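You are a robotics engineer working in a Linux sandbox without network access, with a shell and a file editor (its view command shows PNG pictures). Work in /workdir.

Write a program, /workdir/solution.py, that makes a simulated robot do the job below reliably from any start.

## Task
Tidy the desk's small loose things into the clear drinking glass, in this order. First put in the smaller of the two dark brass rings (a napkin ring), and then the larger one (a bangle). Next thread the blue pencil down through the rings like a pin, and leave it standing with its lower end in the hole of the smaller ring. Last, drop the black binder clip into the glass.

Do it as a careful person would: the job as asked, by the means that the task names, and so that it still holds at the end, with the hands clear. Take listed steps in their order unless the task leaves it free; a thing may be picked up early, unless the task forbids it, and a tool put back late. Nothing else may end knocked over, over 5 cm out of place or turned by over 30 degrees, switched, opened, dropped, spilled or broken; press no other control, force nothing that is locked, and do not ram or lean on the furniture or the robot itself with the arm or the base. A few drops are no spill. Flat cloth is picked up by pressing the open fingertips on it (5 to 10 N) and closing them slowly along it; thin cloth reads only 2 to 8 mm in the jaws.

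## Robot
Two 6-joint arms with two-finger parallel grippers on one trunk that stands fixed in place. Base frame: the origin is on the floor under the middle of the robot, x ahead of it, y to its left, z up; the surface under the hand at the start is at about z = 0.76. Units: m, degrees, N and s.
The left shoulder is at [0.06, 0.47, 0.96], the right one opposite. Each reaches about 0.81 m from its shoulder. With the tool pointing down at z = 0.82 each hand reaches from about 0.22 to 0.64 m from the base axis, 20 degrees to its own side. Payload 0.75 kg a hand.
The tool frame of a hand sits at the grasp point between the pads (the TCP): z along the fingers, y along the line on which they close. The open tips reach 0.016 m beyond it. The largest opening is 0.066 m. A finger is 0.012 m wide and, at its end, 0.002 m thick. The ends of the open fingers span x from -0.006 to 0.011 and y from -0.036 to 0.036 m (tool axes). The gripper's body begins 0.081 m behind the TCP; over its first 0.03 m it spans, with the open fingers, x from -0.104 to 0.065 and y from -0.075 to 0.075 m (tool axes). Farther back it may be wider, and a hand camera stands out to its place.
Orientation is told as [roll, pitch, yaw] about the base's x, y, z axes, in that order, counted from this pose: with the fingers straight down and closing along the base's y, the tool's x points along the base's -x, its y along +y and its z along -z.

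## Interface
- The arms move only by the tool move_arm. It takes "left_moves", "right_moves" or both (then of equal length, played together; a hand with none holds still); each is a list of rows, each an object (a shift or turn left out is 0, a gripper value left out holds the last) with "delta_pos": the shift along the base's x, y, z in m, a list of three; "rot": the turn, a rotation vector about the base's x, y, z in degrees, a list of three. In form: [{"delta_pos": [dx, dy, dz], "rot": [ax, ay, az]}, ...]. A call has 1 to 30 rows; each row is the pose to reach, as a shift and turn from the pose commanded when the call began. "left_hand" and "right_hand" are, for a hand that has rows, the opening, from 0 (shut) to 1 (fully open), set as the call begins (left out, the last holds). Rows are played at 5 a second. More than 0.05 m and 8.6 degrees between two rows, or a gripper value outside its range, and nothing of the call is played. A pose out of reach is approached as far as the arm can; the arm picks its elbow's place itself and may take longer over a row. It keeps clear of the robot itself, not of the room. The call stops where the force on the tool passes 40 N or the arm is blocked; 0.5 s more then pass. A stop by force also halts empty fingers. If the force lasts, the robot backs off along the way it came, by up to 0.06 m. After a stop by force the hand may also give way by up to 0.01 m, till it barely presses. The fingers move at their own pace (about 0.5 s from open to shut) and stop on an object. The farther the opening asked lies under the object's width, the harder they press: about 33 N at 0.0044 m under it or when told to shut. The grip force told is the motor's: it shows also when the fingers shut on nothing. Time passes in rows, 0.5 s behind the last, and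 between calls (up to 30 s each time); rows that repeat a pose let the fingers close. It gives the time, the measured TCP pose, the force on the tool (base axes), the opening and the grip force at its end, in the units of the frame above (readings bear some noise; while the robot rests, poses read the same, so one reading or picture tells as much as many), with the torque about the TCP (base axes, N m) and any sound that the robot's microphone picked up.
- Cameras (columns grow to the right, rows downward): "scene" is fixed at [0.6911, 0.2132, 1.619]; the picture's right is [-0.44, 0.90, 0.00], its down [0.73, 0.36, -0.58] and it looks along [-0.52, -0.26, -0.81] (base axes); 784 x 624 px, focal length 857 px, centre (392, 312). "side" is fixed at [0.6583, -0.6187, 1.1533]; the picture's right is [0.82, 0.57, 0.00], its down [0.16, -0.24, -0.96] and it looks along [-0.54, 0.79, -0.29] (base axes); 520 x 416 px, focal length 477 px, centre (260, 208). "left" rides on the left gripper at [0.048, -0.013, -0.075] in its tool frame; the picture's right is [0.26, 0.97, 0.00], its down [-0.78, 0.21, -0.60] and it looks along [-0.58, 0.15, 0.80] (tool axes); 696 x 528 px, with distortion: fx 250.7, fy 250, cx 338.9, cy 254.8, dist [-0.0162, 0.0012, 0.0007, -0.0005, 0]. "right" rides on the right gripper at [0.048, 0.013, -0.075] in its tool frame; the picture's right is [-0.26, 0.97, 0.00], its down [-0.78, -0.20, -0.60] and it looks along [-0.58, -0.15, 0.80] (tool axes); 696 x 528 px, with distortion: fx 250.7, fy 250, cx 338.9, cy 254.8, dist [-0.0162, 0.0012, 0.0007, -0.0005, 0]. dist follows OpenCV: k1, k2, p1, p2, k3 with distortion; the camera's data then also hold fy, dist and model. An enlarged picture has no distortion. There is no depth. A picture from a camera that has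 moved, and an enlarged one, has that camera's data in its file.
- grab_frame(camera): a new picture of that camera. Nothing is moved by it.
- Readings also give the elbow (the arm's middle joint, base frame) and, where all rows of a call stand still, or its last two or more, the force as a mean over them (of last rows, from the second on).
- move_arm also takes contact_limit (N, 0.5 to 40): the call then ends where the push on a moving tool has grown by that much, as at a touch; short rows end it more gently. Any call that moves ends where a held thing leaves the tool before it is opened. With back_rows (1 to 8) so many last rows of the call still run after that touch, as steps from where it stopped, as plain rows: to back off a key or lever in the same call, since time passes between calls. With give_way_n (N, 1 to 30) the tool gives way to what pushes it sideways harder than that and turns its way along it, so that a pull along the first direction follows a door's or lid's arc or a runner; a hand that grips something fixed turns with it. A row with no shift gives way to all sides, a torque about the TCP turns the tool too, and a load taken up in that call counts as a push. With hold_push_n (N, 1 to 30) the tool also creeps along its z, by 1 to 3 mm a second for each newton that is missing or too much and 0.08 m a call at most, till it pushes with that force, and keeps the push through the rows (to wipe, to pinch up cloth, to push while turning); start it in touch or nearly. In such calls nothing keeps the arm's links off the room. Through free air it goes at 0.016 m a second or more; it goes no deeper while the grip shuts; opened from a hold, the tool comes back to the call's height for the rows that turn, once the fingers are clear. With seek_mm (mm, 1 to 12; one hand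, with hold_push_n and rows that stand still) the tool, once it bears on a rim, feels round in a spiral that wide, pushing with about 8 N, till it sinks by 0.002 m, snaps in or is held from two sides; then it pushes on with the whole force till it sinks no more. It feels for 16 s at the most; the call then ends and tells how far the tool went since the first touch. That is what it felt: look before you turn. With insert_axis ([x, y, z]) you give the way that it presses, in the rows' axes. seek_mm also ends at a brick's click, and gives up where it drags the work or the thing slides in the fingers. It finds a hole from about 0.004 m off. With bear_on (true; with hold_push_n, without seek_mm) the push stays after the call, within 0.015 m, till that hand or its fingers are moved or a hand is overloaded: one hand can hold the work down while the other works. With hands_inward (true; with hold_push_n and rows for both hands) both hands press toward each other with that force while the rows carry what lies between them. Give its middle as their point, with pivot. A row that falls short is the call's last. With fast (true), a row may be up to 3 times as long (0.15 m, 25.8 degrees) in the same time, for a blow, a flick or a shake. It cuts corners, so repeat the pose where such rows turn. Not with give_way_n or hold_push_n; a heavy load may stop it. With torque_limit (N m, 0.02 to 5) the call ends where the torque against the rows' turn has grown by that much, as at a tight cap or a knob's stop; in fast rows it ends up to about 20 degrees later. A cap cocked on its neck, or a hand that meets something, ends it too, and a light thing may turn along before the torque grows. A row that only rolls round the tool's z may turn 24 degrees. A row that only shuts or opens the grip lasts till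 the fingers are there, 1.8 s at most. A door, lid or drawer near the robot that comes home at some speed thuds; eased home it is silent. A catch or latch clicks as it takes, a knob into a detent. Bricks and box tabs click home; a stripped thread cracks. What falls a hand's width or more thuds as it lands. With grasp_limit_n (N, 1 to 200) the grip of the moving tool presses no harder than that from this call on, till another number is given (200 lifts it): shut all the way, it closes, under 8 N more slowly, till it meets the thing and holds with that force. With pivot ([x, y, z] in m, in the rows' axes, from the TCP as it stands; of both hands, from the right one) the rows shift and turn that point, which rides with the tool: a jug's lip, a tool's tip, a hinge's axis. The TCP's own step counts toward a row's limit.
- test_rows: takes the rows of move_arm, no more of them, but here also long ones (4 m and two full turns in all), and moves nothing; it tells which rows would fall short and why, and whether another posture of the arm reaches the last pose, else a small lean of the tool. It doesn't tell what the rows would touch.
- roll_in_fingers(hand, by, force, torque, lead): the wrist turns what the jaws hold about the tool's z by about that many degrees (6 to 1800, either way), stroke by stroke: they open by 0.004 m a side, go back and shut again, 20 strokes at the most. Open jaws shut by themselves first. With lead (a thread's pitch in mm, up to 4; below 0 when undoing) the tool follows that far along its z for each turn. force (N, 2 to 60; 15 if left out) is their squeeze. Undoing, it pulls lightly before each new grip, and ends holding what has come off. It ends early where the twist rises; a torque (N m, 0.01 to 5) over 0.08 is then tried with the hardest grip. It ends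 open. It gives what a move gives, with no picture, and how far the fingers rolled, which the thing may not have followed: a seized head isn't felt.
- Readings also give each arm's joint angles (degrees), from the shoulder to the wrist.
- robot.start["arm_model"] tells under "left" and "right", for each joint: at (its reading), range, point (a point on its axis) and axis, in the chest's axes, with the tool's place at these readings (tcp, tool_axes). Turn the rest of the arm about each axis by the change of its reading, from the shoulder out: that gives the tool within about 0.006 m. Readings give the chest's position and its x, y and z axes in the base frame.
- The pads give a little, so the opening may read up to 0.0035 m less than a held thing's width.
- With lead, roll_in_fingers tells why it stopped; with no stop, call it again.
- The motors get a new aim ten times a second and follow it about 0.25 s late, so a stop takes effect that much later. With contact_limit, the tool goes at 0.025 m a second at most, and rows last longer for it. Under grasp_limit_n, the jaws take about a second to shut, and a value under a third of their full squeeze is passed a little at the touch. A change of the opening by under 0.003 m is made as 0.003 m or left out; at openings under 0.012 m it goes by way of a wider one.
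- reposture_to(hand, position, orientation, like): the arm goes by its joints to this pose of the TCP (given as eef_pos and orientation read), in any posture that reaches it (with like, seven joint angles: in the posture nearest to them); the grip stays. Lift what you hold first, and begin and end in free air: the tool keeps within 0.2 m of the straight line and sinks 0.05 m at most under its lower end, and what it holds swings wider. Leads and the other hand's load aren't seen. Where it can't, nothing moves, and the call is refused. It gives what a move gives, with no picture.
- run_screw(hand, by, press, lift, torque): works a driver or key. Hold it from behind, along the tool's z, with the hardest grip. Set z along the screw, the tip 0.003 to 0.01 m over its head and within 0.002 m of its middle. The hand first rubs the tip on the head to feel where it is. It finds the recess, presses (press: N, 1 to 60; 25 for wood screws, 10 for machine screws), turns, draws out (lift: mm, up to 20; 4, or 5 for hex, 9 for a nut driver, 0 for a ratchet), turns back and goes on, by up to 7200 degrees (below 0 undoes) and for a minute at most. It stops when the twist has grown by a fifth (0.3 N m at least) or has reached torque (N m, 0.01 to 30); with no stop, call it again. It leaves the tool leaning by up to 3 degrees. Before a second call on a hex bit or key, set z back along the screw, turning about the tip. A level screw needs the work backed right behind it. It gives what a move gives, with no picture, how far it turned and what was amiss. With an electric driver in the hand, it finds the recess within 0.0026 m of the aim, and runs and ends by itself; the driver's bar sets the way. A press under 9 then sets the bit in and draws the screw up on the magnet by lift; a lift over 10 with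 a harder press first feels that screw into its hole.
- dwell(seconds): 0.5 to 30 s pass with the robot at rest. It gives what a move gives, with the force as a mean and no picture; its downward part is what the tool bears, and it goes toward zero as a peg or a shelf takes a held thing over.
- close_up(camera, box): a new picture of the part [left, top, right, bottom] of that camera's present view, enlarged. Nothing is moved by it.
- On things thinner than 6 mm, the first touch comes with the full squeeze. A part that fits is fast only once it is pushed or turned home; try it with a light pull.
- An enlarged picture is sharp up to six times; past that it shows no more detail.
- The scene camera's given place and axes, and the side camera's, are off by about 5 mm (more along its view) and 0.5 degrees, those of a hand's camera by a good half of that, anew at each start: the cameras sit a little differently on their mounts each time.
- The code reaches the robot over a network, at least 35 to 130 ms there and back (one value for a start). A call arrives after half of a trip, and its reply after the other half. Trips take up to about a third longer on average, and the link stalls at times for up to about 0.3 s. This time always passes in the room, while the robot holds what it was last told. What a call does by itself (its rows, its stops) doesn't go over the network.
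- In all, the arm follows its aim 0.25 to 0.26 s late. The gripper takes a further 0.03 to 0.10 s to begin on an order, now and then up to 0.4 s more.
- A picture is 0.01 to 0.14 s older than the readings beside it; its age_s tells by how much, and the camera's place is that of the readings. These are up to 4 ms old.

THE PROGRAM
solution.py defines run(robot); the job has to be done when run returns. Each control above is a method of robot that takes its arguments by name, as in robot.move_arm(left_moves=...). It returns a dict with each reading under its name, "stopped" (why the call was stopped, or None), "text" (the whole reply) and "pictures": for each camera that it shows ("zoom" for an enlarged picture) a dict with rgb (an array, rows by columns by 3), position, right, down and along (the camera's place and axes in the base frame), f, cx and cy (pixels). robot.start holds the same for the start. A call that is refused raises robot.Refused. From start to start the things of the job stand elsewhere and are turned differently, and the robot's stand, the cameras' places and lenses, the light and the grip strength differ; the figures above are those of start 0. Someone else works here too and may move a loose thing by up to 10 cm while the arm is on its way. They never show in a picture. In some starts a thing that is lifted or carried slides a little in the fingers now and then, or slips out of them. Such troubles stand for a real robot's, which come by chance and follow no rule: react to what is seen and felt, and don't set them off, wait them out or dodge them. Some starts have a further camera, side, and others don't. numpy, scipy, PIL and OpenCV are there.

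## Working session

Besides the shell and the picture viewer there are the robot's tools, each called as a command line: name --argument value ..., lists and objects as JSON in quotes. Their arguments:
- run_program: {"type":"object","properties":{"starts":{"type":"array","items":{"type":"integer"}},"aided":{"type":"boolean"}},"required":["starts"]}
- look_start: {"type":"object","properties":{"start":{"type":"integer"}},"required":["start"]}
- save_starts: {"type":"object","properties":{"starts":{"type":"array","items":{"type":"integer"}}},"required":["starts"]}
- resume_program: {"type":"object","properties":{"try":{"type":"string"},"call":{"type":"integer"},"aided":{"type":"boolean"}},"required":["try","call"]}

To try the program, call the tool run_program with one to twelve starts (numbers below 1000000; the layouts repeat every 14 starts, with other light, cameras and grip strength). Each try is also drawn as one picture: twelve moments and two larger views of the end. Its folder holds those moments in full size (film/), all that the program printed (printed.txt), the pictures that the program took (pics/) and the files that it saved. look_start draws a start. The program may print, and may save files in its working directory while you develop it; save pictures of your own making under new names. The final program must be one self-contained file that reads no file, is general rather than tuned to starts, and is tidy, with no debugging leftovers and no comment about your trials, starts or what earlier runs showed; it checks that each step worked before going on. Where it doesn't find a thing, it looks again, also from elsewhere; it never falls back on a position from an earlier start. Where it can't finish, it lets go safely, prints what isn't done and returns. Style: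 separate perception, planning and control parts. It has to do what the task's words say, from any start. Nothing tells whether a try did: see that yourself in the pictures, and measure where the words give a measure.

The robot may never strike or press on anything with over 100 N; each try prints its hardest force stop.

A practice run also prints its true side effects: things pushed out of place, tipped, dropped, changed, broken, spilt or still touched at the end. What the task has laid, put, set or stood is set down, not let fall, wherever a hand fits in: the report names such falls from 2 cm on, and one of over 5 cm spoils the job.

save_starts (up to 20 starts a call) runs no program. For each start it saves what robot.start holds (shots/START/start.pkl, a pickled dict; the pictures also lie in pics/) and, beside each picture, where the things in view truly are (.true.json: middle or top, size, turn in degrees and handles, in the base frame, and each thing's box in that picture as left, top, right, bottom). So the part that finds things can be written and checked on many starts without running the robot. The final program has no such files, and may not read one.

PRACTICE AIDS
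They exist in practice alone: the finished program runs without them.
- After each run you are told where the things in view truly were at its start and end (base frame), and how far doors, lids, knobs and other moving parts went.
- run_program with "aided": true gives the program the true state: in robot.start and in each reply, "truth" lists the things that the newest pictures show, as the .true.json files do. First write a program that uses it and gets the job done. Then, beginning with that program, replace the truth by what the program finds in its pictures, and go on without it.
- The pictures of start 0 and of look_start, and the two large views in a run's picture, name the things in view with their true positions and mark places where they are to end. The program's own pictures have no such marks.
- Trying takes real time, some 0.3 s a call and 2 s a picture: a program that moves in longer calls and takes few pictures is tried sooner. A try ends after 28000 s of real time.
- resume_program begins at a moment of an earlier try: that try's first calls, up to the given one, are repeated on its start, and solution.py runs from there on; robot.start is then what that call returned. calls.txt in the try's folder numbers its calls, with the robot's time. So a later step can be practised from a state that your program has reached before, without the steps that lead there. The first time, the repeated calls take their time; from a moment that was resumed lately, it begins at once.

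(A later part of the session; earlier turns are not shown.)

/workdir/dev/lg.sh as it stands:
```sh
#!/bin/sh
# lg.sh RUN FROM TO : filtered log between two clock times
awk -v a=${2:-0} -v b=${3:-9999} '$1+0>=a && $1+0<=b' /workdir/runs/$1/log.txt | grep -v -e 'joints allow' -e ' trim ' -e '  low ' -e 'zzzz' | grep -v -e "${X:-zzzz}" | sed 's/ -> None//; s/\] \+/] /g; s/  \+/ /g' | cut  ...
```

View /workdir/v/a.png

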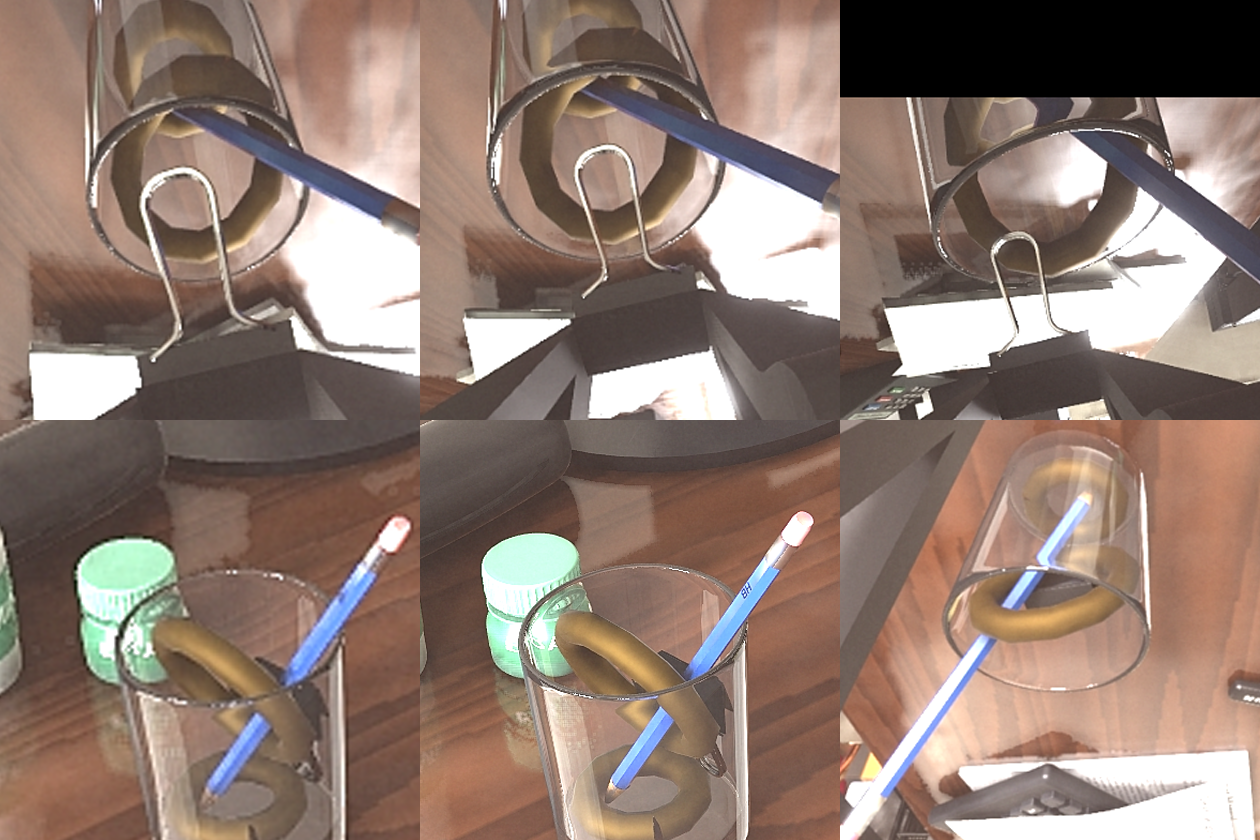

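```bash
cd /workdir; X='TRUE brass|TRUE tumbler|push|feel|fit_ring|steer|threading|thread' W=190 sh dev/lg.sh 030_start52 207 250 | grep -e TRUE -e push -e feel -e fit_ring -e hover; echo; X='TRUE brass|TRUE tumbler|push|feel|fit_ring|steer|threading|thread' W=190 sh dev/lg.sh 030_start55 120 202 | grep -e TRUE -e push -e feel -e fit_ring -e hover -e release; cat src/45_hands.py
```

```text
 211.2 hover [left functools.partial(<bound method _wrap.<locals>.w of <<run_pa 0.0480] -> Pose([0.4232 0.0856 0.8514] yaw 100 p 4 c2.9) | [0.4218 0.0849 0.8895] gap 0.0476 F [-2. 1. -0.]
 223.4 feel [arr(4, 3)] -> False | [0.4235 0.0864 0.8532] gap 0.0469 F [ 16. -19. -0.]
 226.9 push_down [bangle] 
 230.2 TRUE napkin ring [0.42, 0.094, 0.778] 162.0 0
 230.2 TRUE tumbler [0.419, 0.092, 0.806] -17.0 0
 230.2 TRUE brass bangle [0.419, 0.094, 0.829] -147.0 67
 230.2 fit_ring [<bangle [0.4236 0.0843 0.851 ] [0. 0. 1.] s0.00> [[0] [0] arr(11,)] arr(17,)] -> <bangle [0.4188 0.0843 0.8378] [ 0.05 -0.83 0.55] s0.36> 

 124.2 feel [] -> True | [ 0.4786 -0.0762 0.7787] gap 0.0362 F [-5. -5. -2.]
 129.1 release [right G(bangle p10 r-90 b0.029 l0)] -> Pose([0.3479 0.0361 0.8685] yaw 40 p 12 c0.1) 
 133.9 TRUE brass bangle [0.412, -0.039, 0.924] 148.0 34
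 135.4 TRUE brass bangle [0.4, -0.02, 0.903] 149.0 34
 139.6 TRUE brass bangle [0.356, 0.024, 0.887] 149.0 34
 139.6 hover [right functools.partial(<bound method _wrap.<locals>.w of <<run_pa] -> Pose([0.3454 0.0361 0.8727] yaw 40 p 12 c0.1) | [0.3456 0.0342 0.9152] gap 0.0108 F [-13. -14. -3.]
 155.1 TRUE napkin ring [0.359, 0.024, 0.778] 122.0 0
 155.1 TRUE brass bangle [0.359, 0.026, 0.835] 150.0 39
 155.1 fit_ring [<bangle [0.3561 0.0228 0.851 ] [0. 0. 1.] s0.00> [[0] [0] arr(11,)] arr(17,)] -> <bangle [0.3553 0.024 0.835 ] [ 0.41 -0.47 0.78] s0.56> 
 164.1 pushing [left bangle] -> Pose([0.3428 0.0379 0.8602] yaw 310 p -12 c3.4) 
 164.1 pushing [right bangle] -> Pose([0.3438 0.0361 0.8593] yaw 301 p -20 c3.0) 
 164.1 pushing [right bangle] -> Pose([0.3438 0.0361 0.8593] yaw 301 p -20 c3.0) 
 173.8 hover [right functools.partial(<bound method _wrap.<locals>.w of <<run_pa 0.0000] -> Pose([0.3465 0.036 0.8563] yaw 301 p -20 c3.0) | [0.3548 0.0254 0.8886] gap 0.0000 F [-17. -21. -2
 187.9 feel [arr(4, 3)] -> True | [0.3507 0.0351 0.8661] gap 0.0000 F [3. 3. 0.]
 191.8 push_down [bangle] 
 201.3 TRUE tumbler [0.359, 0.026, 0.806] 104.0 0
 201.3 TRUE brass bangle [0.359, 0.026, 0.834] 147.0 27
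 201.3 fit_ring [<bangle [0.3589 0.0227 0.851 ] [0. 0. 1.] s0.00> [[0] [0] arr(11,)] arr(17,)] -> <bangle [0.3581 0.0239 0.8342] [ 0.28 -0.39 0.88] s0.57> 


class Hands:
    """What the hands can do; each move is planned from the room as it is known, and steered by new pictures."""

    PARK = (0.3, 0.42, 1.06)
    RIM_SEEMS_LOWER = 0.002

    def __init__(self, rig, room, watch, planner):
        self.rig, self.room, self.watch, self.planner = rig, room, watch, planner
        self.held = None

    # ---- Travelling

    def load(self, arm):
        """The thing that an arm holds, in tool axes; or None."""
        return self.held.grip.hold() if self.held and self.held.arm is arm else None

    def glance(self):
        self.watch.glance(held=self.held and self.held.grip.kind)

    def travel(self, arm, pos, axes, gap=None, lowest=0.0):
        """Take a hand to a pose through free air; the last rows go by the droop that the arm has near their end."""
        rows = self.planner.route(arm, pos, axes, arm.gap if gap is None else gap, self.load(arm), lowest)
        if rows is None:
            raise Trouble("there is no free way for the arm")
        for part in np.split(rows, [-4] if len(rows) > 7 else []):
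            arm.follow(part, gap)

    def park(self):
        """Take the empty hands out of the way, the one that is farther from the glass first."""
        for arm in sorted(self.rig.arms.values(), key=lambda arm: -norm(arm.pos - self.room.things[GLASS].point)):
            if not self.load(arm) and norm(arm.pos - arm.on_own_side(self.PARK)) > 0.03:
                self.travel(arm, arm.on_own_side(self.PARK), TOOL_DOWN)

    def surround(self, observer, top, also=()):
        """Yields views of the glass and some height over it: from two sides, and then from more if asked again."""
        views, tried = [], [self.planner.scene_eye]
        for _ in range(3):
            post = self.planner.viewpoint(observer, tried, top, also)
            if not np.isfinite(post.cost):
                break
            self.travel(observer, post.pos, post.axes, FULL_GAP)
            views = (views or self.watch.aligned("scene", (RING,), top)) + self.watch.aligned(observer.side, (RING,), top)
            if len(views) > 1:
                yield views
            if not views:
                self.glance()
            tried = [*tried, observer.pos] if views else [observer.pos]
        raise Trouble("the glass is not to be seen well from two sides")

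    # ---- On the desk

    @staticmethod
    def grips(pick):
        """Whether the jaws' opening is that of the thing."""
        return abs(pick.arm.gap - HELD_GAP[pick.grip.kind]) < (0.0045 if pick.grip.kind == PENCIL else 0.006)

    def check_hold(self):
        if self.held and not self.grips(self.held):
            raise Trouble(f"the {self.held.grip.kind} has slipped")

    def approach(self, pick):
        """Come nearer to a thing till two looks agree on where it is; gives the pose in which to grip it."""
        arm, grip, kind = pick.arm, pick.grip, pick.grip.kind
        planned = thing = self.room.things[kind]
        for back in (HIGH_LOOK, LOW_LOOK, LOW_LOOK, LOW_LOOK):
            pos, axes = grip.pose(thing.point, grip.yaw_for(thing, pick.yaw))
            lookout = arm.kin.within_reach(pos - back * axes[:, 2], axes)
            if back == HIGH_LOOK:
                self.travel(arm, lookout, axes, FREE_GAP[kind])
            else:
                arm.line(lookout, axes)
            before, thing = thing, self.watch.thing(arm.side, kind)
            if thing is None:
                del self.room.things[kind]
                raise Trouble(f"the {kind} is not where it was")
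            self.room.things[kind] = thing
            if thing.apart(planned) > 0.04:
                raise Trouble(f"the {kind} has moved")
            if back == LOW_LOOK and thing.apart(before) < 0.005:
                if self.watch.glass_moved():
                    raise Trouble("the glass has moved")
                return grip.pose(thing.point, grip.yaw_for(thing, pick.yaw))
        raise Trouble(f"the {kind} does not lie still")

    @staticmethod
    def touch_down(arm, pos, axes):
        """Feel for the desk at a pose, and leave the fingertips just over it."""
        arm.line(pos + 0.022 * UP, axes)
        arm.trim(pos + 0.022 * UP)
        arm.line(pos + 0.009 * UP, step=0.007)
        if not arm.feel([arm.pos - 0.025 * UP]):
            raise Trouble("the desk was not felt")
        arm.trim(at_height(pos, arm.pos[2] + SKIM), within=0.0005)

    def take(self, pick):
        """Pick a thing up; jaws that stick on the desk are eased off it."""
        arm, kind = pick.arm, pick.grip.kind
        self.touch_down(arm, *self.approach(pick))
        arm.grip(0.0)
        for _ in range(4):
            if arm.gap > HELD_GAP[kind] + 0.006:
                arm.rise(0.002)
        if not self.grips(pick):
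            arm.grip(FREE_GAP[kind])
            raise Trouble(f"the fingers missed the {kind}")
        self.held = pick
        del self.room.things[kind]
        arm.rise(0.03)
        self.check_hold()

    def let_go(self, gap):
        arm, self.held = self.held.arm, None
        arm.grip(gap)

    def set_down(self, place):
        arm, grip = self.held.arm, self.held.grip
        self.travel(arm, arm.kin.within_reach(place.pos + 0.04 * UP, place.axes), place.axes)
        self.touch_down(arm, place.pos, place.axes)
        self.let_go(FREE_GAP[grip.kind])
        self.room.things[grip.kind] = grip.hold().placed(place.pos, place.axes)
        arm.rise(0.04)

    def empty(self):
        """Set down whatever is still in the fingers."""
        if self.held and self.held.arm.gap > 0.002:
            self.park()
            place = self.planner.resting_place(self.held.arm, self.held.grip)
            if not np.isfinite(place.cost):
                raise Trouble(f"there is no place to set the {self.held.grip.kind} down")
            self.set_down(place)
        self.held = None

    # ---- In the glass

    def hover(self, arm, plan, gap=None):
        """Bring a hand over the glass by a plan's stations; gives the plan, at the place where that hand sees it."""
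        for _ in range(4):
            goal, planned = plan(), self.room.things[GLASS].point
            if not np.isfinite(goal.cost):
                raise Trouble("the hand can't get into the glass")
            shift, load = np.zeros(3), self.load(arm)
            for count, station in enumerate(goal.stations + 3 * goal.stations[-1:]):
                if count:
                    arm.line(station.pos + shift, station.axes)
                else:
                    self.travel(arm, station.pos, station.axes, gap)
                if count >= 2:
                    arm.trim(station.pos + shift)
                self.check_hold()
                rim = self.watch.glass(arm.side, load and load.placed(arm.pos, arm.axes), shift[2])
                if rim is None:
                    self.glance()
                    break
                higher = np.clip(rim.point[2] + self.RIM_SEEMS_LOWER - planned[2], -0.006 if count else 0, 0.022)
                change, shift = self.room.follow_glass(rim), at_height(rim.point - planned, higher)
                if norm(shift[:2]) > 0.03 or count and change > 0.014:
                    break
                if count >= 2 and change < 0.003:
                    return goal.shifted(shift)
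        raise Trouble("the glass does not stand still, or is not to be seen")

    @staticmethod
    def back_out(arm, goal):
        for station in goal.stations[:0:-1]:
            arm.line(station.pos, station.axes, step=0.012)

    def put_in(self):
        """Lower a ring or the clip into the glass, and let it go."""
        arm, grip = self.held.arm, self.held.grip
        goal = self.hover(arm, partial(self.planner.release, arm, grip))
        halfway = (goal.pos + goal.stations[-1].pos) / 2
        try:
            arm.line(halfway, goal.axes, step=0.008)
            arm.trim(halfway)
            arm.line(goal.pos, step=0.006)
            arm.trim(goal.pos, within=0.0015, tries=2)
            self.check_hold()
            self.let_go(DROP_GAP[grip.kind])
        finally:
            self.back_out(arm, goal)

    def push_down(self, kind):
        """Push down a bangle or a clip that sticks up in the mouth of the glass, as far as it goes with ease."""
        self.park()
        arm = min(self.rig.arms.values(), key=lambda arm: self.planner.pushing(arm, kind).cost)
        gap = self.planner.push_line(kind)[1]
        goal = self.hover(arm, partial(self.planner.pushing, arm, kind), gap)
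        try:
            arm.line(goal.inward[0], goal.axes, step=0.008)
            arm.trim(goal.inward[0])
            arm.feel(goal.inward[1:], push=9.0 if gap else 2.0)
        finally:
            arm.rise(0.015)
            self.back_out(arm, goal)

    def draw_out(self):
        """Take the pencil that stands in the glass by its top, and draw it out lengthwise."""
        self.park()
        pick, pose = self.planner.retrieval()
        if not np.isfinite(pick.cost):
            raise Trouble("the pencil can't be taken out of the glass")
        arm, ahead = pick.arm, pose.axes[:, 2]
        self.travel(arm, pose.pos - PENCIL_RETREAT * ahead, pose.axes, FULL_GAP)
        arm.line(pose.pos + 0.012 * ahead, pose.axes, step=0.01)
        arm.trim(pose.pos + 0.012 * ahead)
        for gap in (0.045, 0.03, 0.018, 0.0):
            arm.grip(gap)
        if not self.grips(pick):
            arm.grip(FULL_GAP)
            arm.line(pose.pos - PENCIL_RETREAT * ahead)
            raise Trouble("the fingers missed the pencil")
        self.held = pick
        self.room.inside.remove(PENCIL)
        arm.line(arm.pos - PENCIL_DRAW * self.room.things.pop(PENCIL).way, step=0.01)
        self.check_hold()

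    def steer(self, arm, pencil, line, back):
        """Bring the held pencil's tip to a place so far back on its line; gives the pencil as it is then seen.

        Near the end of the line, the hand feels its way.
        """
        tip, cameras = line.point - back * line.way, ("scene", self.rig.other(arm).side)
        for _ in range(3):
            hold, bears = pencil.held(arm.pos, arm.axes), False
            if back > 0.03:
                axes = aimed(arm.axes, hold.way, line.way) if angle_between(pencil.way, line.way) > 2.5 else arm.axes
                arm.line(tip - axes @ hold.point, axes, step=0.01)
            else:
                bears = arm.feel([tip - arm.axes @ hold.point])
            if not bears:
                arm.trim(tip - arm.axes @ hold.point, within=0.0015, tries=2)
            self.check_hold()
            views = [view for camera in cameras for view in self.watch.aligned(camera, (RING, BANGLE), 0.15)]
            if not views:
                raise Trouble("the glass is not where it was")
            pencil = fit_upright_pencil(views, hold.placed(arm.pos, arm.axes), 0.004)
            if norm((pencil.point - tip) * [1, 1, 0.25 if bears else 0.5]) < 0.004:
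                break
        if norm((pencil.point - tip) * [1, 1, 0.6]) > 0.01:
            raise Trouble("the pencil does not follow its line")
        return pencil

    def thread(self):
        """Steer the pencil down its line, by the other hand's camera and the scene camera, and let it go."""
        arm, grip = self.held.arm, self.held.grip
        goal, planned = self.planner.release(arm, grip), self.planner.line
        if not np.isfinite(goal.cost):
            raise Trouble("the pencil can't be brought upright over the glass")
        self.travel(arm, goal.stations[0].pos, goal.axes)
        for views in self.surround(self.rig.other(arm), 0.2, [(goal.pos, goal.axes)]):
            pencil = fit_upright_pencil(views, grip.hold().placed(arm.pos, arm.axes), 0.015)
            if pencil.score > 1:
                break
        self.watch.in_glass(views, BANGLE)
        self.planner.review()
        hold, line = pencil.held(arm.pos, arm.axes), self.planner.line
        if norm(line.point - planned.point) > 0.02:
            raise Trouble("the glass has moved")
        try:
            for back in (0.1, 0.05, 0.022, -0.002):
                pencil = self.steer(arm, pencil, line, back)
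            self.let_go(DROP_GAP[PENCIL])
        finally:
            if self.held and self.grips(self.held):
                arm.line(arm.pos - max(RIM_Z + 0.03 - hold.placed(arm.pos, arm.axes).point[2], 0) * line.way)
            else:
                arm.line(arm.pos - PENCIL_RETREAT * arm.axes[:, 2])
        self.travel(arm, arm.on_own_side(self.PARK), TOOL_DOWN, lowest=self.PARK[2])
```

```bash
cd /workdir; cat src/40_control.py
```

```text
# ======================================================================================
# Control
# ======================================================================================


class Trouble(Exception):
    """A step did not work out."""


class Arm:
    """Moves one arm, and makes up for the play that friction leaves in its joints."""

    PLAY = np.array([0.11, 1.0, 0.3, 0.11, 0.11, 0.12])
    ROWS_PER_CALL = 30
    FRICTION = 9.5

    def __init__(self, rig, side):
        self.rig, self.side = rig, side
        start = rig.reading
        self.kin = Kinematics(start["arm_model"][side], start["chest position"])
        self.forget_command()

    def forget_command(self):
        self.command = self.q
        self.slack = np.zeros(6)

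    def read(self, name):
        return self.rig.reading[f"{self.side}_{name}"]

    @property
    def q(self):
        return self.kin.from_reading(self.read("joint angles"))

    @property
    def told_pose(self):
        axes = Rotation.from_euler("xyz", self.read("orientation"), degrees=True).as_matrix() @ TOOL_DOWN
        return np.array(self.read("eef_pos")), axes

    @property
    def pos(self):
        return self.kin.corrected(*self.told_pose)[0]

    @property
    def axes(self):
        return self.kin.corrected(*self.told_pose)[1]

    @property
    def gap(self):
        return self.read("finger_gap")

    @property
    def droop(self):
        """How far the joints lag behind their command, beyond what friction accounts for."""
        return self.command - self.q - self.slack * self.play(self.q)

    def on_own_side(self, place):
        """A place that is given for the left arm, mirrored for the right one."""
        return np.array(place) * [1, np.sign(self.kin.shoulder[1]), 1]

    def play(self, q):
        """Half the width of each joint's dead band; the shoulder's grows with its load."""
        reach = norm((self.kin.chain(q)[1] - self.kin.shoulder)[:2])
        return self.PLAY + np.array([0, 0.9 * max(reach - 0.35, 0), 0, 0, 0, 0])

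    def send(self, rows, gap=None):
        options = {f"{self.side}_moves": [{"delta_pos": shift.tolist(), "rot": spin.tolist()} for shift, spin in rows]}
        if gap is not None:
            options[f"{self.side}_hand"] = float(np.clip(gap / FULL_GAP, 0, 1))
        try:
            self.rig.reading = self.rig.robot.move_arm(**options)
        except self.rig.robot.Refused as refusal:
            raise Trouble(f"a move was refused: {refusal}") from refusal
        if self.rig.reading["stopped"]:
            self.forget_command()
            raise Trouble(f"a move was stopped: {self.rig.reading['stopped']}")

    def drive(self, aims, gap=None):
        """Command a list of joint angles, in rows that are short enough."""
        commands = [self.command]
        for aim in aims:
            pos, axes = self.kin.chain([commands[-1], aim])[2:]
            parts = 1 + int(max(norm(pos[1] - pos[0]) / 0.047, norm(turn_between(*axes)) / 8.2))
            commands.extend(np.linspace(commands[-1], aim, parts + 1)[1:])
        for first in range(0, len(commands) - 1, self.ROWS_PER_CALL):
            part = commands[first:first + self.ROWS_PER_CALL + 1]
            pos, axes = self.kin.chain(part)[2:]
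            self.send([(p - pos[0], turn_between(axes[0], a)) for p, a in zip(pos[1:], axes[1:])], gap)
            self.command = part[-1]
            if norm(self.told_pose[0] - pos[-1]) > 0.06:
                self.forget_command()
                raise Trouble("the arm fell short")

    def follow(self, path, gap=None):
        """Go through a list of joint angles; a joint that reverses is first taken across its dead band."""
        before, droop, aims = self.q, self.droop, []
        for q in path:
            self.slack = np.clip(self.slack + (q - before) / 0.1, -1, 1)
            aims.append(q + droop + self.slack * self.play(q))
            before = q
        self.drive(aims, gap)

    def line(self, pos, axes=None, step=0.02, gap=None):
        """Move the TCP along a straight line."""
        q = self.q
        from_pos, from_axes = self.kin.pose(q)
        shift = pos - self.pos
        spin = np.zeros(3) if axes is None else turn_between(self.axes, axes)
        count = int(max(norm(shift) / step, norm(spin) / 5)) + 1
        share = np.linspace(0, 1, count + 1)[1:, None]
        self.follow(self.kin.joints(from_pos + share * shift, turn(share * spin) @ from_axes), gap)

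    def trim(self, pos, within=0.0008, tries=3):
        """Take out a small error of position with the joints that have little play."""
        for _ in range(tries):
            error = pos - self.pos
            if not within < norm(error) < 0.02:
                return
            q = self.q
            shift, spin = self.kin.jacobian(q)
            with_shoulder = norm(error) > 0.005
            reluctance = np.diag([0.1, 0.1 if with_shoulder else 10, 0.1, 0.2, 0.1, 0.1])
            system = np.vstack([1000 * shift, (2.0 if with_shoulder else 0.3) * spin, reluctance])
            change = np.linalg.lstsq(system, np.r_[1000 * error, np.zeros(9)], rcond=None)[0]
            self.follow([q + change])

    def feel(self, places, push=0.0, step=0.004):
        """Go down through some places in short steps; tells whether the hand came to bear on something first.

        That takes a force beyond friction and a given push; the more, the better the hand still gets on.
        It then stops pressing: each joint is told to stay where it is, with the droop that it has in free air.
        """
        droop = self.droop
        for place in places:
            for _ in range(int(norm(place - self.pos) / step) + 3):
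                before, left = self.pos, norm(place - self.pos)
                if left < 0.002:
                    break
                self.line(before + min(step / left, 1) * (place - before))
                headway = np.clip((left - norm(place - self.pos)) / step, 0, 1)
                if self.read("wrist_force")[2] > self.FRICTION + push + 5 * headway:
                    self.slack = np.zeros(6)
                    self.drive([self.q + droop])
                    return True
        return False

    def rise(self, height):
        self.line(self.kin.within_reach(self.pos + height * UP, self.axes), step=0.012)

    def grip(self, gap):
        self.send([(np.zeros(3), np.zeros(3))] * 2, gap)


class Rig:
    """The robot, its newest readings and its two arms."""

    def __init__(self, robot):
        self.robot = robot
        self.reading = robot.start
        self.arms = {side: Arm(self, side) for side in ("left", "right")}

    def other(self, arm):
        return next(other for other in self.arms.values() if other is not arm)
```

```bash
cd /workdir; cat src/30_plan.py
```

```text
# ======================================================================================
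# Planning
# ======================================================================================

# The jaws' opening on the way to a thing, as they hold it, and as they let it go in the glass.
FREE_GAP = {RING: 0.032, BANGLE: 0.036, PENCIL: 0.028, CLIP: 0.05}
HELD_GAP = {RING: 0.012, BANGLE: 0.012, PENCIL: 0.007, CLIP: 0.031}
DROP_GAP = {RING: 0.0175, BANGLE: 0.036, PENCIL: 0.028, CLIP: 0.039}

HIGH_LOOK, LOW_LOOK = 0.11, 0.05
SKIM = 0.0012
PENCIL_RETREAT, PENCIL_DRAW = 0.08, 0.115
BANGLE_SEAT_Z, BANGLE_TOO_STEEP = RIM_Z - 0.018, 38
YAWS = np.arange(0.0, 360.0, 10.0)

GRIPPER_BODY = np.vstack([
    grid([-0.02, 0.02], np.linspace(-0.075, 0.075, 11), [-0.072]),
    grid([-0.04, 0.0, 0.04], np.linspace(-0.075, 0.075, 7), [-0.098]),
    grid([0.045, 0.068], np.linspace(-0.035, 0.035, 5), [-0.068, -0.1]),
    [[x, y, z] for y in (-0.03, -0.01, 0.01, 0.03)
     for x, z in ((-0.065, -0.088), (-0.085, -0.095), (-0.106, -0.103), (-0.1, -0.15), (-0.06, -0.15))],
    *[circle(0.035, 8) - back * UP for back in (0.13, 0.17, 0.21)]])


def gripper_points(gap, load=None):
    """Points of the gripper in tool axes: first its body, then its fingers, then what they hold."""
    back = np.r_[np.arange(0, 0.06, 0.005), 0.07, 0.08]
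    fingers = [finger_edge(back, gap, x, y) for x in (-1, 0, 1) for y in (-1, 1)]
    return np.vstack([GRIPPER_BODY, *fingers, *(load.spine()[:1] if load else ())])


def in_room(points, pos, axes):
    """Points given in tool axes, in the room for one pose or many."""
    return pos[..., None, :] + points @ np.swapaxes(axes, -1, -2)


def arm_points(kin, pos, axes, gap):
    """Points on the gripper and the forearm, in the room for one pose or many."""
    elbow, wrist = kin.chain(kin.joints(pos, axes))[:2]
    fore = np.linspace(wrist, elbow, 12, axis=-2)
    sleeve = [fore + offset for offset in 0.03 * np.vstack([np.eye(3), -np.eye(3)])]
    return np.concatenate([in_room(gripper_points(gap), pos, axes), *sleeve], axis=-2)


def shaded(points, eye, marks):
    """For some sets of points: the share of some marks that each hides from an eye."""
    rays, lengths = unit(marks - eye), np.linalg.norm(marks - eye, axis=-1)
    along = (points - eye) @ rays.T
    aside = ((points - eye) ** 2).sum(axis=-1, keepdims=True) - along ** 2
    return ((aside < 0.014 ** 2) & (along < lengths)).any(axis=-2).mean(axis=-1)


def strain(kin, pos, axes):
    """How near some poses are to the end of an arm's reach, its joints' stops and a straight wrist."""
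    q, stretch = kin.joints(pos, axes), kin.stretch(pos, axes)
    spare = np.minimum(q - kin.limits[:, 0], kin.limits[:, 1] - q)
    shoulder, rolls = spare[..., 1], spare[..., [0, 3, 4, 5]].min(axis=-1)
    excesses = (stretch - 0.92) / 0.025, (8 - shoulder) / 4, (30 - rolls) / 15, (40 - q[..., 4]) / 12
    cost = sum(np.maximum(excess, 0) ** 2 for excess in excesses)
    return np.where((stretch < 0.98) & (shoulder > 2) & (rolls > 6) & (q[..., 4] > 20), cost, np.inf)


def in_rows(kin, path):
    """Thin out a fine path of joint angles to steps that one row of a move can take."""
    pos, axes = kin.pose(path)
    turns = Rotation.from_matrix(axes[1:] @ np.swapaxes(axes[:-1], 1, 2)).magnitude()
    steps = np.maximum(np.linalg.norm(np.diff(pos, axis=0), axis=1) / 0.025, np.degrees(turns) / 5)
    run = np.r_[0, np.cumsum(steps + 1e-6)]
    marks = np.linspace(0, run[-1], int(run[-1]) + 2)[1:]
    return np.column_stack([np.interp(marks, run, joint) for joint in path.T])


@dataclass
class Grip:
    """A way to take a thing off the desk, with the fingertips skimming the desk.

    Pitch and roll are the tool's. The thing's point lies so many degrees round from the tool's yaw,
    and the fingers take it so far back from that point. Rings are taken by their wall.
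    """
    kind: str
    pitch: float
    round: float = 0.0
    back: float = 0.0
    roll: float = 0.0

    def axes(self, yaw):
        return axis_turn(2, yaw) @ axis_turn(0, self.roll) @ tool_axes(0, self.pitch)

    def hold(self):
        """The thing in tool axes."""
        ahead, up = np.array([heading(self.round), UP]) @ self.axes(0)
        corner = abs(up[:2]) @ [0.0058, FREE_GAP[self.kind] / 2]
        over_tip = (REST_Z[self.kind] - DESK_Z - SKIM - corner) / -up[2]
        return Thing(self.kind, TIP - over_tip * UP + self.back * ahead, up if self.kind in RADIUS else ahead)

    @property
    def askew(self):
        """How far the jaws have to turn the clip as they shut."""
        return np.hypot((self.round + 90) % 180 - 90, 1.5 * self.roll) * (self.kind == CLIP)

    @property
    def serves(self):
        """Whether a thing held so can go into the glass, and not just to another place on the desk."""
        return not self.askew and (self.kind != PENCIL or self.back >= 0.1)

    def pose(self, point, yaw):
        axes = self.axes(yaw)
        return point - axes @ self.hold().point, axes

    def yaw_for(self, thing, otherwise):
        return otherwise if self.kind in RADIUS else azimuth_of(thing.way) - self.round

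    def clip_points(self):
        """Points on a held clip's surface, in tool axes."""
        body = np.vstack([CLIP_BODY * [1, share, 1] for share in (1, 0.6, 0.2)])
        wire = np.column_stack([CLIP_WIRE, np.full(len(CLIP_WIRE), -0.002)])
        wire = np.vstack([wire, (wire[1:] + wire[:-1]) / 2])
        return self.hold().point + np.vstack([body, wire]) @ axis_turn(2, self.round).T @ self.axes(0)


LEANS = [-38, -30, -20, -10, 0, 10, 20, 30, 38]
GRIPS = {
    RING: [Grip(RING, *row) for row in grid(LEANS, [-90, 90], [0.019])],
    BANGLE: [Grip(BANGLE, *row) for row in grid(LEANS, [-90, 90], [0.029])],
    PENCIL: [Grip(PENCIL, *row) for row in grid(LEANS, [0, 180], [0.035, 0.07, 0.1, 0.12, 0.14])],
    CLIP: [Grip(CLIP, *row) for row in grid(LEANS, [-22, 0, 22, 158, 180, 202], [0.001], [-11, 0, 11])],
}


@dataclass
class Pose:
    """A pose of a hand, and what it costs in effort and risk.

    One in the glass is reached by way of stations, from which the hand looks, and then of some inward places.
    """
    pos: np.ndarray = None
    axes: np.ndarray = None
    cost: float = np.inf
    stations: list = field(default_factory=list)
    inward: np.ndarray = field(default_factory=lambda: np.zeros((0, 3)))

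    def shifted(self, shift):
        return Pose(self.pos + shift, self.axes, self.cost, [pose.shifted(shift) for pose in self.stations],
                    self.inward + shift)


@dataclass
class Pick:
    """Which arm takes a thing and how; and where it sets it down, if it can't bring it into the glass that way."""
    arm: object = None
    grip: Grip = None
    yaw: float = 0.0
    cost: float = np.inf
    relay: Pose = None


def cheapest(options):
    return min(options, key=lambda option: option.cost)


class Planner:
    """Chooses grips, poses and ways for the arms."""

    RELAY_COST = 6.0
    SWAY, BERTH = 0.07, 0.011

    def __init__(self, rig, room, eyes):
        self.rig, self.room, self.eyes = rig, room, eyes
        self.scene_eye = eyes.sight("scene").position
        self.failed = []
        self.relief = self.line = None

    def review(self):
        """Work out anew what follows from the way the things lie in the glass."""
        self.relief = self.room.relief()
        self.line = self.pencil_line() if {RING, BANGLE} <= self.room.inside else None

    def other_arm(self, arm, also=()):
        """A tree of points on the other arm, as it stands and at some further poses of its hand."""
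        other = self.rig.other(arm)
        poses = [(other.pos, other.axes), *also]
        return cKDTree(np.vstack([arm_points(other.kin, *pose, other.gap) for pose in poses]))

    def room_for(self, arm, pos, axes, points, skip=None, hollow=False, wary=False, berth=0.0, also=()):
        """For some poses: the room that is left to what must not be touched, and to what had better not be.

        A wary hand keeps clear of the pencil in the glass whichever way that leans. The berth is what
        the gripper's body leaves to the glass on top of that.
        """
        placed = in_room(points, pos, axes)
        body = placed[:, :len(GRIPPER_BODY)]
        fore = np.linspace(*arm.kin.chain(arm.kin.joints(pos, axes))[:2], 6, axis=1)
        other = self.other_arm(arm, also)
        glass = self.room.from_sweep(placed) if wary else self.room.from_glass(placed, hollow, skip)
        firm = [glass, self.room.from_stand(placed), body[..., 2] - DESK_Z - 0.004,
                other.query(placed[:, ::3], distance_upper_bound=0.08)[0] - 0.025,
                self.room.from_glass(fore) - 0.04, other.query(fore, distance_upper_bound=0.12)[0] - 0.065]
        loose = self.room.from_clutter(placed, skip)
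        loose[:, :len(GRIPPER_BODY)] = np.minimum(loose, glass - berth)[:, :len(GRIPPER_BODY)]
        loose -= self.SWAY * np.linalg.norm(points - TIP, axis=1)
        return np.min([gaps.min(axis=1) for gaps in firm], axis=0), loose.min(axis=1)

    def cost(self, arm, pos, axes, gap, base=0.0, margin=0.005, load=None, **how):
        """The cost of some poses on top of a base; it is infinite for those that can't be taken."""
        cost = base + strain(arm.kin, pos, axes)
        free = np.isfinite(cost)
        if free.any():
            firm, loose = self.room_for(arm, pos[free], axes[free], gripper_points(gap, load), **how)
            cost[free] += np.where(firm > 0, 10 * np.exp(-np.abs(firm) / margin), np.inf)
            cost[free] += 6 * np.exp(-np.maximum(loose, -0.02) / 0.008)
        return cost

    # ---- Taking things off the desk

    def desk_cost(self, arm, grip, points, yaws):
        """The cost of having the fingers on the desk at a thing, and of looking at it on the way there."""
        pos, axes = grip.pose(points, yaws)
        gap = FREE_GAP[grip.kind]
        tips = in_room(TIP + np.array([[0, -gap / 2, 0], [0, gap / 2, 0]]), pos, axes)
        over_edge = np.clip((self.room.front + 0.012 - tips[..., 0].min(axis=-1)) / 0.012, 0, 1)
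        grazing = max(grip.pitch - 15, 0) / 15
        base = (grip.pitch / 35) ** 2 + (grip.askew / 15) ** 2 + grazing ** 2 + 2 * over_edge
        cost = self.cost(arm, pos, axes, gap, base, skip=grip.kind, berth=self.BERTH)
        barred = np.where(np.isfinite(cost), 0, np.inf)
        for back in (LOW_LOOK, HIGH_LOOK):
            lookout = arm.kin.within_reach(pos - back * axes[..., 2], axes)
            cost = np.maximum(cost, self.cost(arm, lookout, axes, gap, barred, skip=grip.kind, berth=self.BERTH))
        return cost

    def pick(self, kind):
        """The best way to take a thing to the glass, or else to a place from which it can be taken there."""
        thing = self.room.things[kind]
        picks, releases = [], []
        for arm in self.rig.arms.values():
            for grip in GRIPS[kind]:
                yaws = np.atleast_1d(grip.yaw_for(thing, YAWS))
                cost = self.desk_cost(arm, grip, thing.point, yaws)
                for tried in self.failed:
                    if tried.arm is arm and tried.grip.kind == kind:
                        apart = (yaws - tried.yaw + 180) % 360 - 180
                        cost = cost + 3 * np.exp(-(apart / 30) ** 2 - ((grip.pitch - tried.grip.pitch) / 15) ** 2)
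                picks.append(Pick(arm, grip, yaws[np.argmin(cost)], cost.min()))
                releases.append(self.release(arm, grip).cost if grip.serves else np.inf)
        direct = cheapest(replace(pick, cost=pick.cost + release) for pick, release in zip(picks, releases))
        if direct.cost < min(releases) + self.RELAY_COST + 2:
            return direct
        return cheapest([direct, self.relay(kind, picks, releases)])

    def free_places(self, kind):
        """Places on the desk with room for a thing, and how it is turned at each."""
        room = self.room
        rows = grid(np.arange(0.26, 0.6, 0.04), np.arange(-0.24, 0.25, 0.04), [REST_Z[kind]], np.arange(0, 360, 30))
        points, turns = rows[:, :3], rows[:, 3]
        shape = Thing(kind, np.zeros(3), UP if kind in RADIUS else heading(0)).spine()[0]
        spines = in_room(shape, points, axis_turn(2, turns))
        gaps = [room.from_clutter(spines, kind), room.from_glass(spines) - 0.01, spines[..., 0] - room.front,
                *[other.distance(spines) for other in room.lookalikes]]
        free = np.min(gaps, axis=(0, 2)) > 0.025
        return points[free], turns[free]

    def resting_place(self, arm, grip):
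        """A pose near by in which to set down what a hand holds."""
        points, turns = self.free_places(grip.kind)
        cost = self.desk_cost(arm, grip, points, turns - grip.round) + np.linalg.norm(points - arm.pos, axis=1) / 0.1
        return cheapest([Pose()] + [Pose(*grip.pose(points[i], turns[i] - grip.round), cost[i]) for i in np.argsort(cost)[:1]])

    def relay(self, kind, picks, releases):
        """The best pick that only moves a thing to a free place on the desk."""
        points, turns = self.free_places(kind)
        onward = np.full(len(points), np.inf)
        for index in np.argsort(releases)[:10]:
            arm, grip = picks[index].arm, picks[index].grip
            onward = np.minimum(onward, releases[index] + self.desk_cost(arm, grip, points, turns - grip.round))
        if kind in RADIUS:
            onward = np.array([onward[(points == point).all(axis=1)].min() for point in points])
        best = np.argsort(onward)[:120]
        options = [Pick()]
        for pick in sorted(picks, key=lambda pick: pick.cost)[:10 if len(best) else 0]:
            yaws = turns[best] - pick.grip.round
            cost = onward[best] + self.desk_cost(pick.arm, pick.grip, points[best], yaws)
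            chosen = np.argmin(cost)
            options.append(replace(pick, cost=pick.cost + cost[chosen] + self.RELAY_COST,
                                   relay=Pose(*pick.grip.pose(points[best][chosen], yaws[chosen]))))
        return cheapest(options)

    # ---- Letting things go in the glass

    def release(self, arm, grip):
        """The best pose in which to let go of a thing in the glass."""
        ways = {RING: self.ring_releases, BANGLE: self.bangle_releases,
                PENCIL: self.pencil_releases, CLIP: self.clip_releases}
        pos, axes, cost = ways[grip.kind](arm, grip)
        return self.entry(arm, pos[:, None], axes, cost, HELD_GAP[grip.kind], grip.hold())

    def entry(self, arm, inward, axes, cost, gap, load=None):
        """Of some ways into the glass, the one that is best together with its stations."""
        best = np.argsort(cost)[:40]
        inward, axes, cost = inward[best], axes[best], cost[best]
        stations = self.stations(arm, inward[:, 0], axes, load)
        cost = cost + 0.5 * np.max([self.cost(arm, *station, gap, load=load, hollow=True, skip=load and load.kind)
                                    for station in stations], axis=0)
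        if len(stations) > 1:
            rim = self.room.things[GLASS].point + circle(RADIUS[GLASS], 48)
            seen = self.eyes.sight(arm.side, gap, load).shows((rim - stations[-1][0][:, None]) @ axes).mean(axis=1)
            cost = cost + (np.maximum(0.5 - seen, 0) / 0.06) ** 2
        best = np.argmin(cost)
        stations = [Pose(places[best], turns[best]) for places, turns in stations]
        return Pose(inward[best, -1], axes[best], cost[best], stations, inward[best])

    def stations(self, arm, pos, axes, load):
        """The poses on the way to some poses in the glass: two that look down at it, and one right over it."""
        glass = self.room.things[GLASS].point
        centres, radius = load.spine() if load else (TIP[None], 2 * TUBE)

        def over(places, turns, clearance):
            lowest = (centres @ np.swapaxes(turns, 1, 2))[..., 2].min(axis=1) - radius
            return at_height(places, np.maximum(places[:, 2], glass[2] + clearance - lowest))

        if load and load.kind == PENCIL:
            return [(over(pos, axes, 0.055), axes)]
        to_eye = axes @ unit([0.13, 0, -1])
        steep = turn(unit(np.cross(to_eye, UP)) * np.maximum(np.degrees(np.arccos(to_eye[:, 2:])) - 45, 0)) @ axes
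        lookouts = [over(glass - steep @ [0.022, 0, back], steep, 0.025) for back in (0.12, 0.08)]
        return [(arm.kin.within_reach(places, steep), steep) for places in lookouts] + [(over(pos, axes, 0.012), axes)]

    def lowered(self, arm, grip, axes, point, base):
        """Poses that bring a held thing straight down to some points in the glass, and their cost."""
        pos = point - axes @ grip.hold().point
        return pos, axes, self.cost(arm, pos, axes, DROP_GAP[grip.kind], base, margin=0.002, skip=grip.kind, hollow=True)

    def ring_releases(self, arm, grip):
        """The napkin ring goes in as deep as the fingers fit; it hangs aslant, so that they stand in the middle."""
        yaw, pitch, depth = grid(YAWS, [-10, 0, 10], [0.028, 0.032, 0.036]).T
        axes = turn(17 * heading(yaw + grip.round + 90)) @ tool_axes(yaw, grip.pitch + pitch)
        point = at_height(self.room.things[GLASS].point + 0.003 * heading(yaw + grip.round), RIM_Z - depth)
        return self.lowered(arm, grip, axes, point, (pitch / 8) ** 2 + (0.036 - depth) / 0.002)

    def bangle_releases(self, arm, grip):
        """The bangle is as wide as the glass, and goes in at a slant, so that the outer finger stays over the rim."""
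        yaw, askew = grid(YAWS, [-40, -20, 0, 20, 40]).T
        axes = turn(34 * heading(yaw + grip.round + 90 + askew)) @ tool_axes(yaw, grip.pitch)
        return self.lowered(arm, grip, axes, at_height(self.room.things[GLASS].point, RIM_Z - 0.01), (askew / 30) ** 2)

    def push_line(self, kind):
        """The places through which the fingertips push a thing down, the jaws' opening, and the thing's high side.

        The clip is pushed through the bangle, a steep bangle round by its high side, and another at both its sides.
        """
        things = self.room.things
        centre = at_height(things[GLASS].point, things[BANGLE].point[2])
        high = -unit(things[BANGLE if kind == BANGLE else PENCIL].way * LEVEL)
        if kind == CLIP:
            clip = things[CLIP].point
            return np.linspace(clip + 0.045 * UP, (at_height(clip, centre[2]) + centre) / 2, 5), 0.0, high
        slant = angle_between(things[BANGLE].way, UP)
        if slant < BANGLE_TOO_STEEP:
            return np.linspace(centre + 0.022 * UP, at_height(centre, BANGLE_SEAT_Z), 5), 0.048, high
        slants = np.radians(np.linspace(slant + 27, 22, 5))[:, None]
        return centre + 0.028 * np.cos(slants) * high + 0.027 * np.sin(slants) * UP, 0.0, high

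    def pushing(self, arm, kind):
        """The best way for a hand to push a thing down: its jaws' line lies level across the thing's slope."""
        tips, gap, high = self.push_line(kind)
        yaw, lean = grid(YAWS, [4, 12, 20]).T
        axes = turn(lean[:, None] * np.cross(high, UP)) @ tool_axes(yaw, 0)
        inward = tips - (axes @ TIP)[:, None]
        base = ((lean - 10) / 10) ** 2 + (20 if gap else 1) * (heading(yaw + 90) @ high) ** 2
        cost = self.cost(arm, inward[:, -2 if gap else -1], axes, gap, base, margin=0.002, skip=BANGLE, hollow=True)
        return self.entry(arm, inward, axes, cost, gap)

    def pencil_line(self):
        """The pencil as it is to be let go: in the napkin ring, clear of the bangle, and leaning away from the clip."""
        ring, bangle = self.room.things[RING], self.room.things[BANGLE]
        leans = grid(np.arange(-24, 25, 2), np.arange(-24, 25, 2))
        ways = -tipped(leans)[..., 2]
        shafts = ring.point - np.linspace(0.012, 0.1, 30)[:, None, None] * ways
        spare = self.room.from_glass(shafts, hollow=True, skip=PENCIL).min(axis=0) - 0.004
        crossings = ring.point + ways * ((bangle.point - ring.point) @ bangle.way / (ways @ bangle.way))[:, None]
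        spare[np.linalg.norm(crossings - bangle.point, axis=1) > RADIUS[BANGLE]] = -1
        to_clip = unit((self.room.things.get(CLIP, ring).point - ring.point) * LEVEL)
        best = np.argmax(np.minimum(spare, 0.011) - 0.000008 * (leans ** 2).sum(axis=1) + 0.007 * ways @ to_clip)
        return Thing(PENCIL, ring.point, ways[best], spare[best])

    def pencil_holds(self, arm, grip, pencil, gap):
        """Poses that hold a standing pencil from the side, so that the scene camera still sees it; and their cost."""
        hold = grip.hold()
        axes = aimed(tool_axes(YAWS, grip.pitch + (90 if grip.round else -90)), hold.way, pencil.way)
        pos = pencil.point - axes @ hold.point
        hidden = [shaded(arm_points(arm.kin, pos + rise * UP, axes, HELD_GAP[PENCIL]), self.scene_eye, self.marks())
                  for rise in (0.0, 0.06, 0.13)]
        too_low = np.maximum(DESK_Z + 0.05 - in_room(GRIPPER_BODY, pos, axes)[..., 2].min(axis=1), 0)
        base = 10 * np.mean(hidden, axis=0) + ((grip.back - 0.12) / 0.03) ** 2 + (too_low / 0.015) ** 2
        costs = [self.cost(arm, pos - back * axes[..., 2], axes, gap, base, margin=0.008, skip=PENCIL)
                 for back in (0.0, PENCIL_RETREAT)]
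        return pos, axes, np.max(costs, axis=0)

    def pencil_releases(self, arm, grip):
        return self.pencil_holds(arm, grip, self.line, DROP_GAP[PENCIL])

    def retrieval(self):
        """The best way to take the pencil that stands in the glass by its top: the pick, and the pose for it."""
        pencil, options = self.room.things[PENCIL], []
        for arm in self.rig.arms.values():
            for grip in [grip for grip in GRIPS[PENCIL] if grip.back > 0.13]:
                pos, axes, cost = self.pencil_holds(arm, grip, pencil, FULL_GAP)
                cost = cost + strain(arm.kin, pos - PENCIL_DRAW * pencil.way, axes) + self.release(arm, grip).cost
                best = np.argmin(cost)
                options.append((Pick(arm, grip, cost=cost[best]), Pose(pos[best], axes[best])))
        return min(options, key=lambda option: option[0].cost)

    def clip_releases(self, arm, grip):
        """The clip is dropped where its middle falls farthest before it meets the bangle or the pencil."""
        glass = self.room.things[GLASS].point
        upright = np.array([grip.pitch - 90, grip.pitch + 90])
        yaw, pitch = grid(YAWS, np.add.outer(upright, np.arange(-60, 61, 10)).ravel()).T
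        yaw, pitch = yaw[abs(pitch) < 65], pitch[abs(pitch) < 65]
        shifts = grid(np.arange(-4, 5) * 0.003, np.arange(-4, 5) * 0.003, [0])
        points = (grip.clip_points() - grip.hold().point) @ np.swapaxes(tool_axes(yaw, pitch), 1, 2)
        cells = (points[:, None] + shifts[:, None])[..., 1::-1] / 0.001 + 60
        landings = (lookup(self.relief, cells, RIM_Z) - points[:, None, :, 2:]).max(axis=2)
        best = np.argmin(landings.mean(axis=-1), axis=1)
        landing = landings[np.arange(len(best)), best]
        index, rise = grid(np.arange(len(best)), [-0.006, 0.002, 0.012]).T
        index = index.astype(int)
        z = np.maximum(RIM_Z + rise, landing[index].max(axis=1))
        aslant = abs(pitch[index, None] - upright).min(axis=1)
        middle = landing.mean(axis=1) + 0.016 * (tool_axes(yaw, pitch) @ grip.hold().way)[:, 2]
        base = (middle[index] - 0.808) / 0.008 + (z - RIM_Z) / 0.01 + (aslant / 18) ** 2
        return self.lowered(arm, grip, tool_axes(yaw[index], pitch[index]), at_height(glass + shifts[best[index]], z), base)

    # ---- Looking and travelling

    def marks(self):
        """Points on the glass's rim and axis, which a camera has to see to tell what goes on there."""
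        glass = self.room.things[GLASS]
        return np.vstack([glass.spine()[0][::2], glass.point + np.linspace(-0.075, 0.03, 8)[:, None] * UP])

    def viewpoint(self, arm, unlike, top, also=()):
        """A pose from which a hand's camera sees the glass and some height over it, from another side than some eyes."""
        sight, glass = self.eyes.sight(arm.side), self.room.things[GLASS].point
        over = [glass + circle(0.018, 3) + height * UP for height in np.arange(0.04, top - 0.05, 0.02)]
        marks = np.vstack([self.marks(), *over])
        azimuth, elevation, distance, lift, aside = grid(np.arange(0, 360, 15), [32, 42, 52], [0.19, 0.23, 0.28, 0.33],
                                                         [14, 28, 42, 52], [-25, 0, 25]).T
        eyes = glass + 0.01 * UP - distance[:, None] * tool_axes(azimuth, 90 - elevation)[..., 2]
        axes = tool_axes(azimuth + aside, 90 - elevation - lift)
        pos = eyes - axes @ sight.position
        missed = 1 - sight.shows((marks - pos[:, None]) @ axes).mean(axis=1)
        base = np.where(missed < 0.4, 25 * missed, np.inf) + (distance - 0.19) / 0.06 + (aside / 35) ** 2
        for eye in unlike:
            base = base + 8 * (heading(azimuth) @ unit((glass - eye) * LEVEL)) ** 2
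            base = base + 20 * np.exp(-((pos - eye) ** 2).sum(axis=1) / 0.04 ** 2)
        cost = self.cost(arm, pos, axes, FULL_GAP, base, margin=0.018, wary=True, also=also)
        best, other = np.argsort(cost)[:200], self.other_arm(arm, also).data
        cost = (cost[best] + [15 * shaded(other, eye, marks) for eye in eyes[best]]
                + 15 * shaded(arm_points(arm.kin, pos[best], axes[best], FULL_GAP), self.scene_eye, marks))
        best = best[np.argmin(cost)]
        return Pose(pos[best], axes[best], cost.min())

    def route(self, arm, pos, axes, gap, load=None, lowest=0.0):
        """Rows of joint angles to a pose: up as far as need be, across by the joints, and down; or None."""
        kin = arm.kin
        points, skip = gripper_points(max(gap, arm.gap), load), load and load.kind
        routes = []
        for height in np.unique(np.maximum([0.0, 0.88, 0.92, 0.96, 1.0, 1.05, 1.1], lowest)):
            rise, sink = (kin.joints(kin.within_reach(at_height(p, np.linspace(p[2], max(p[2], height), 20)), a), a)
                          for p, a in (kin.pose(arm.q), (pos, axes)))
            rise, sink = (np.clip(part, kin.limits[:, 0] + 4, kin.limits[:, 1] - 4) for part in (rise, sink))
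            cross = np.linspace(rise[-1], sink[-1], 60)
            at, turned = kin.pose(cross)
            over_desk = in_room(points, at, turned)[..., 2].min(axis=1) - DESK_Z
            spaces = np.min([over_desk, *self.room_for(arm, at, turned, points, skip, wary=skip != PENCIL)], axis=0)
            space = spaces.min() - min(spaces[0] - 0.001, 0)
            routes.append((space, np.vstack([arm.q, rise, cross, sink[::-1]])))
            if space > (0.035 if load else 0.025):
                break
        space, path = max(routes, key=lambda route: route[0])
        return in_rows(kin, path) if space > 0 else None
```

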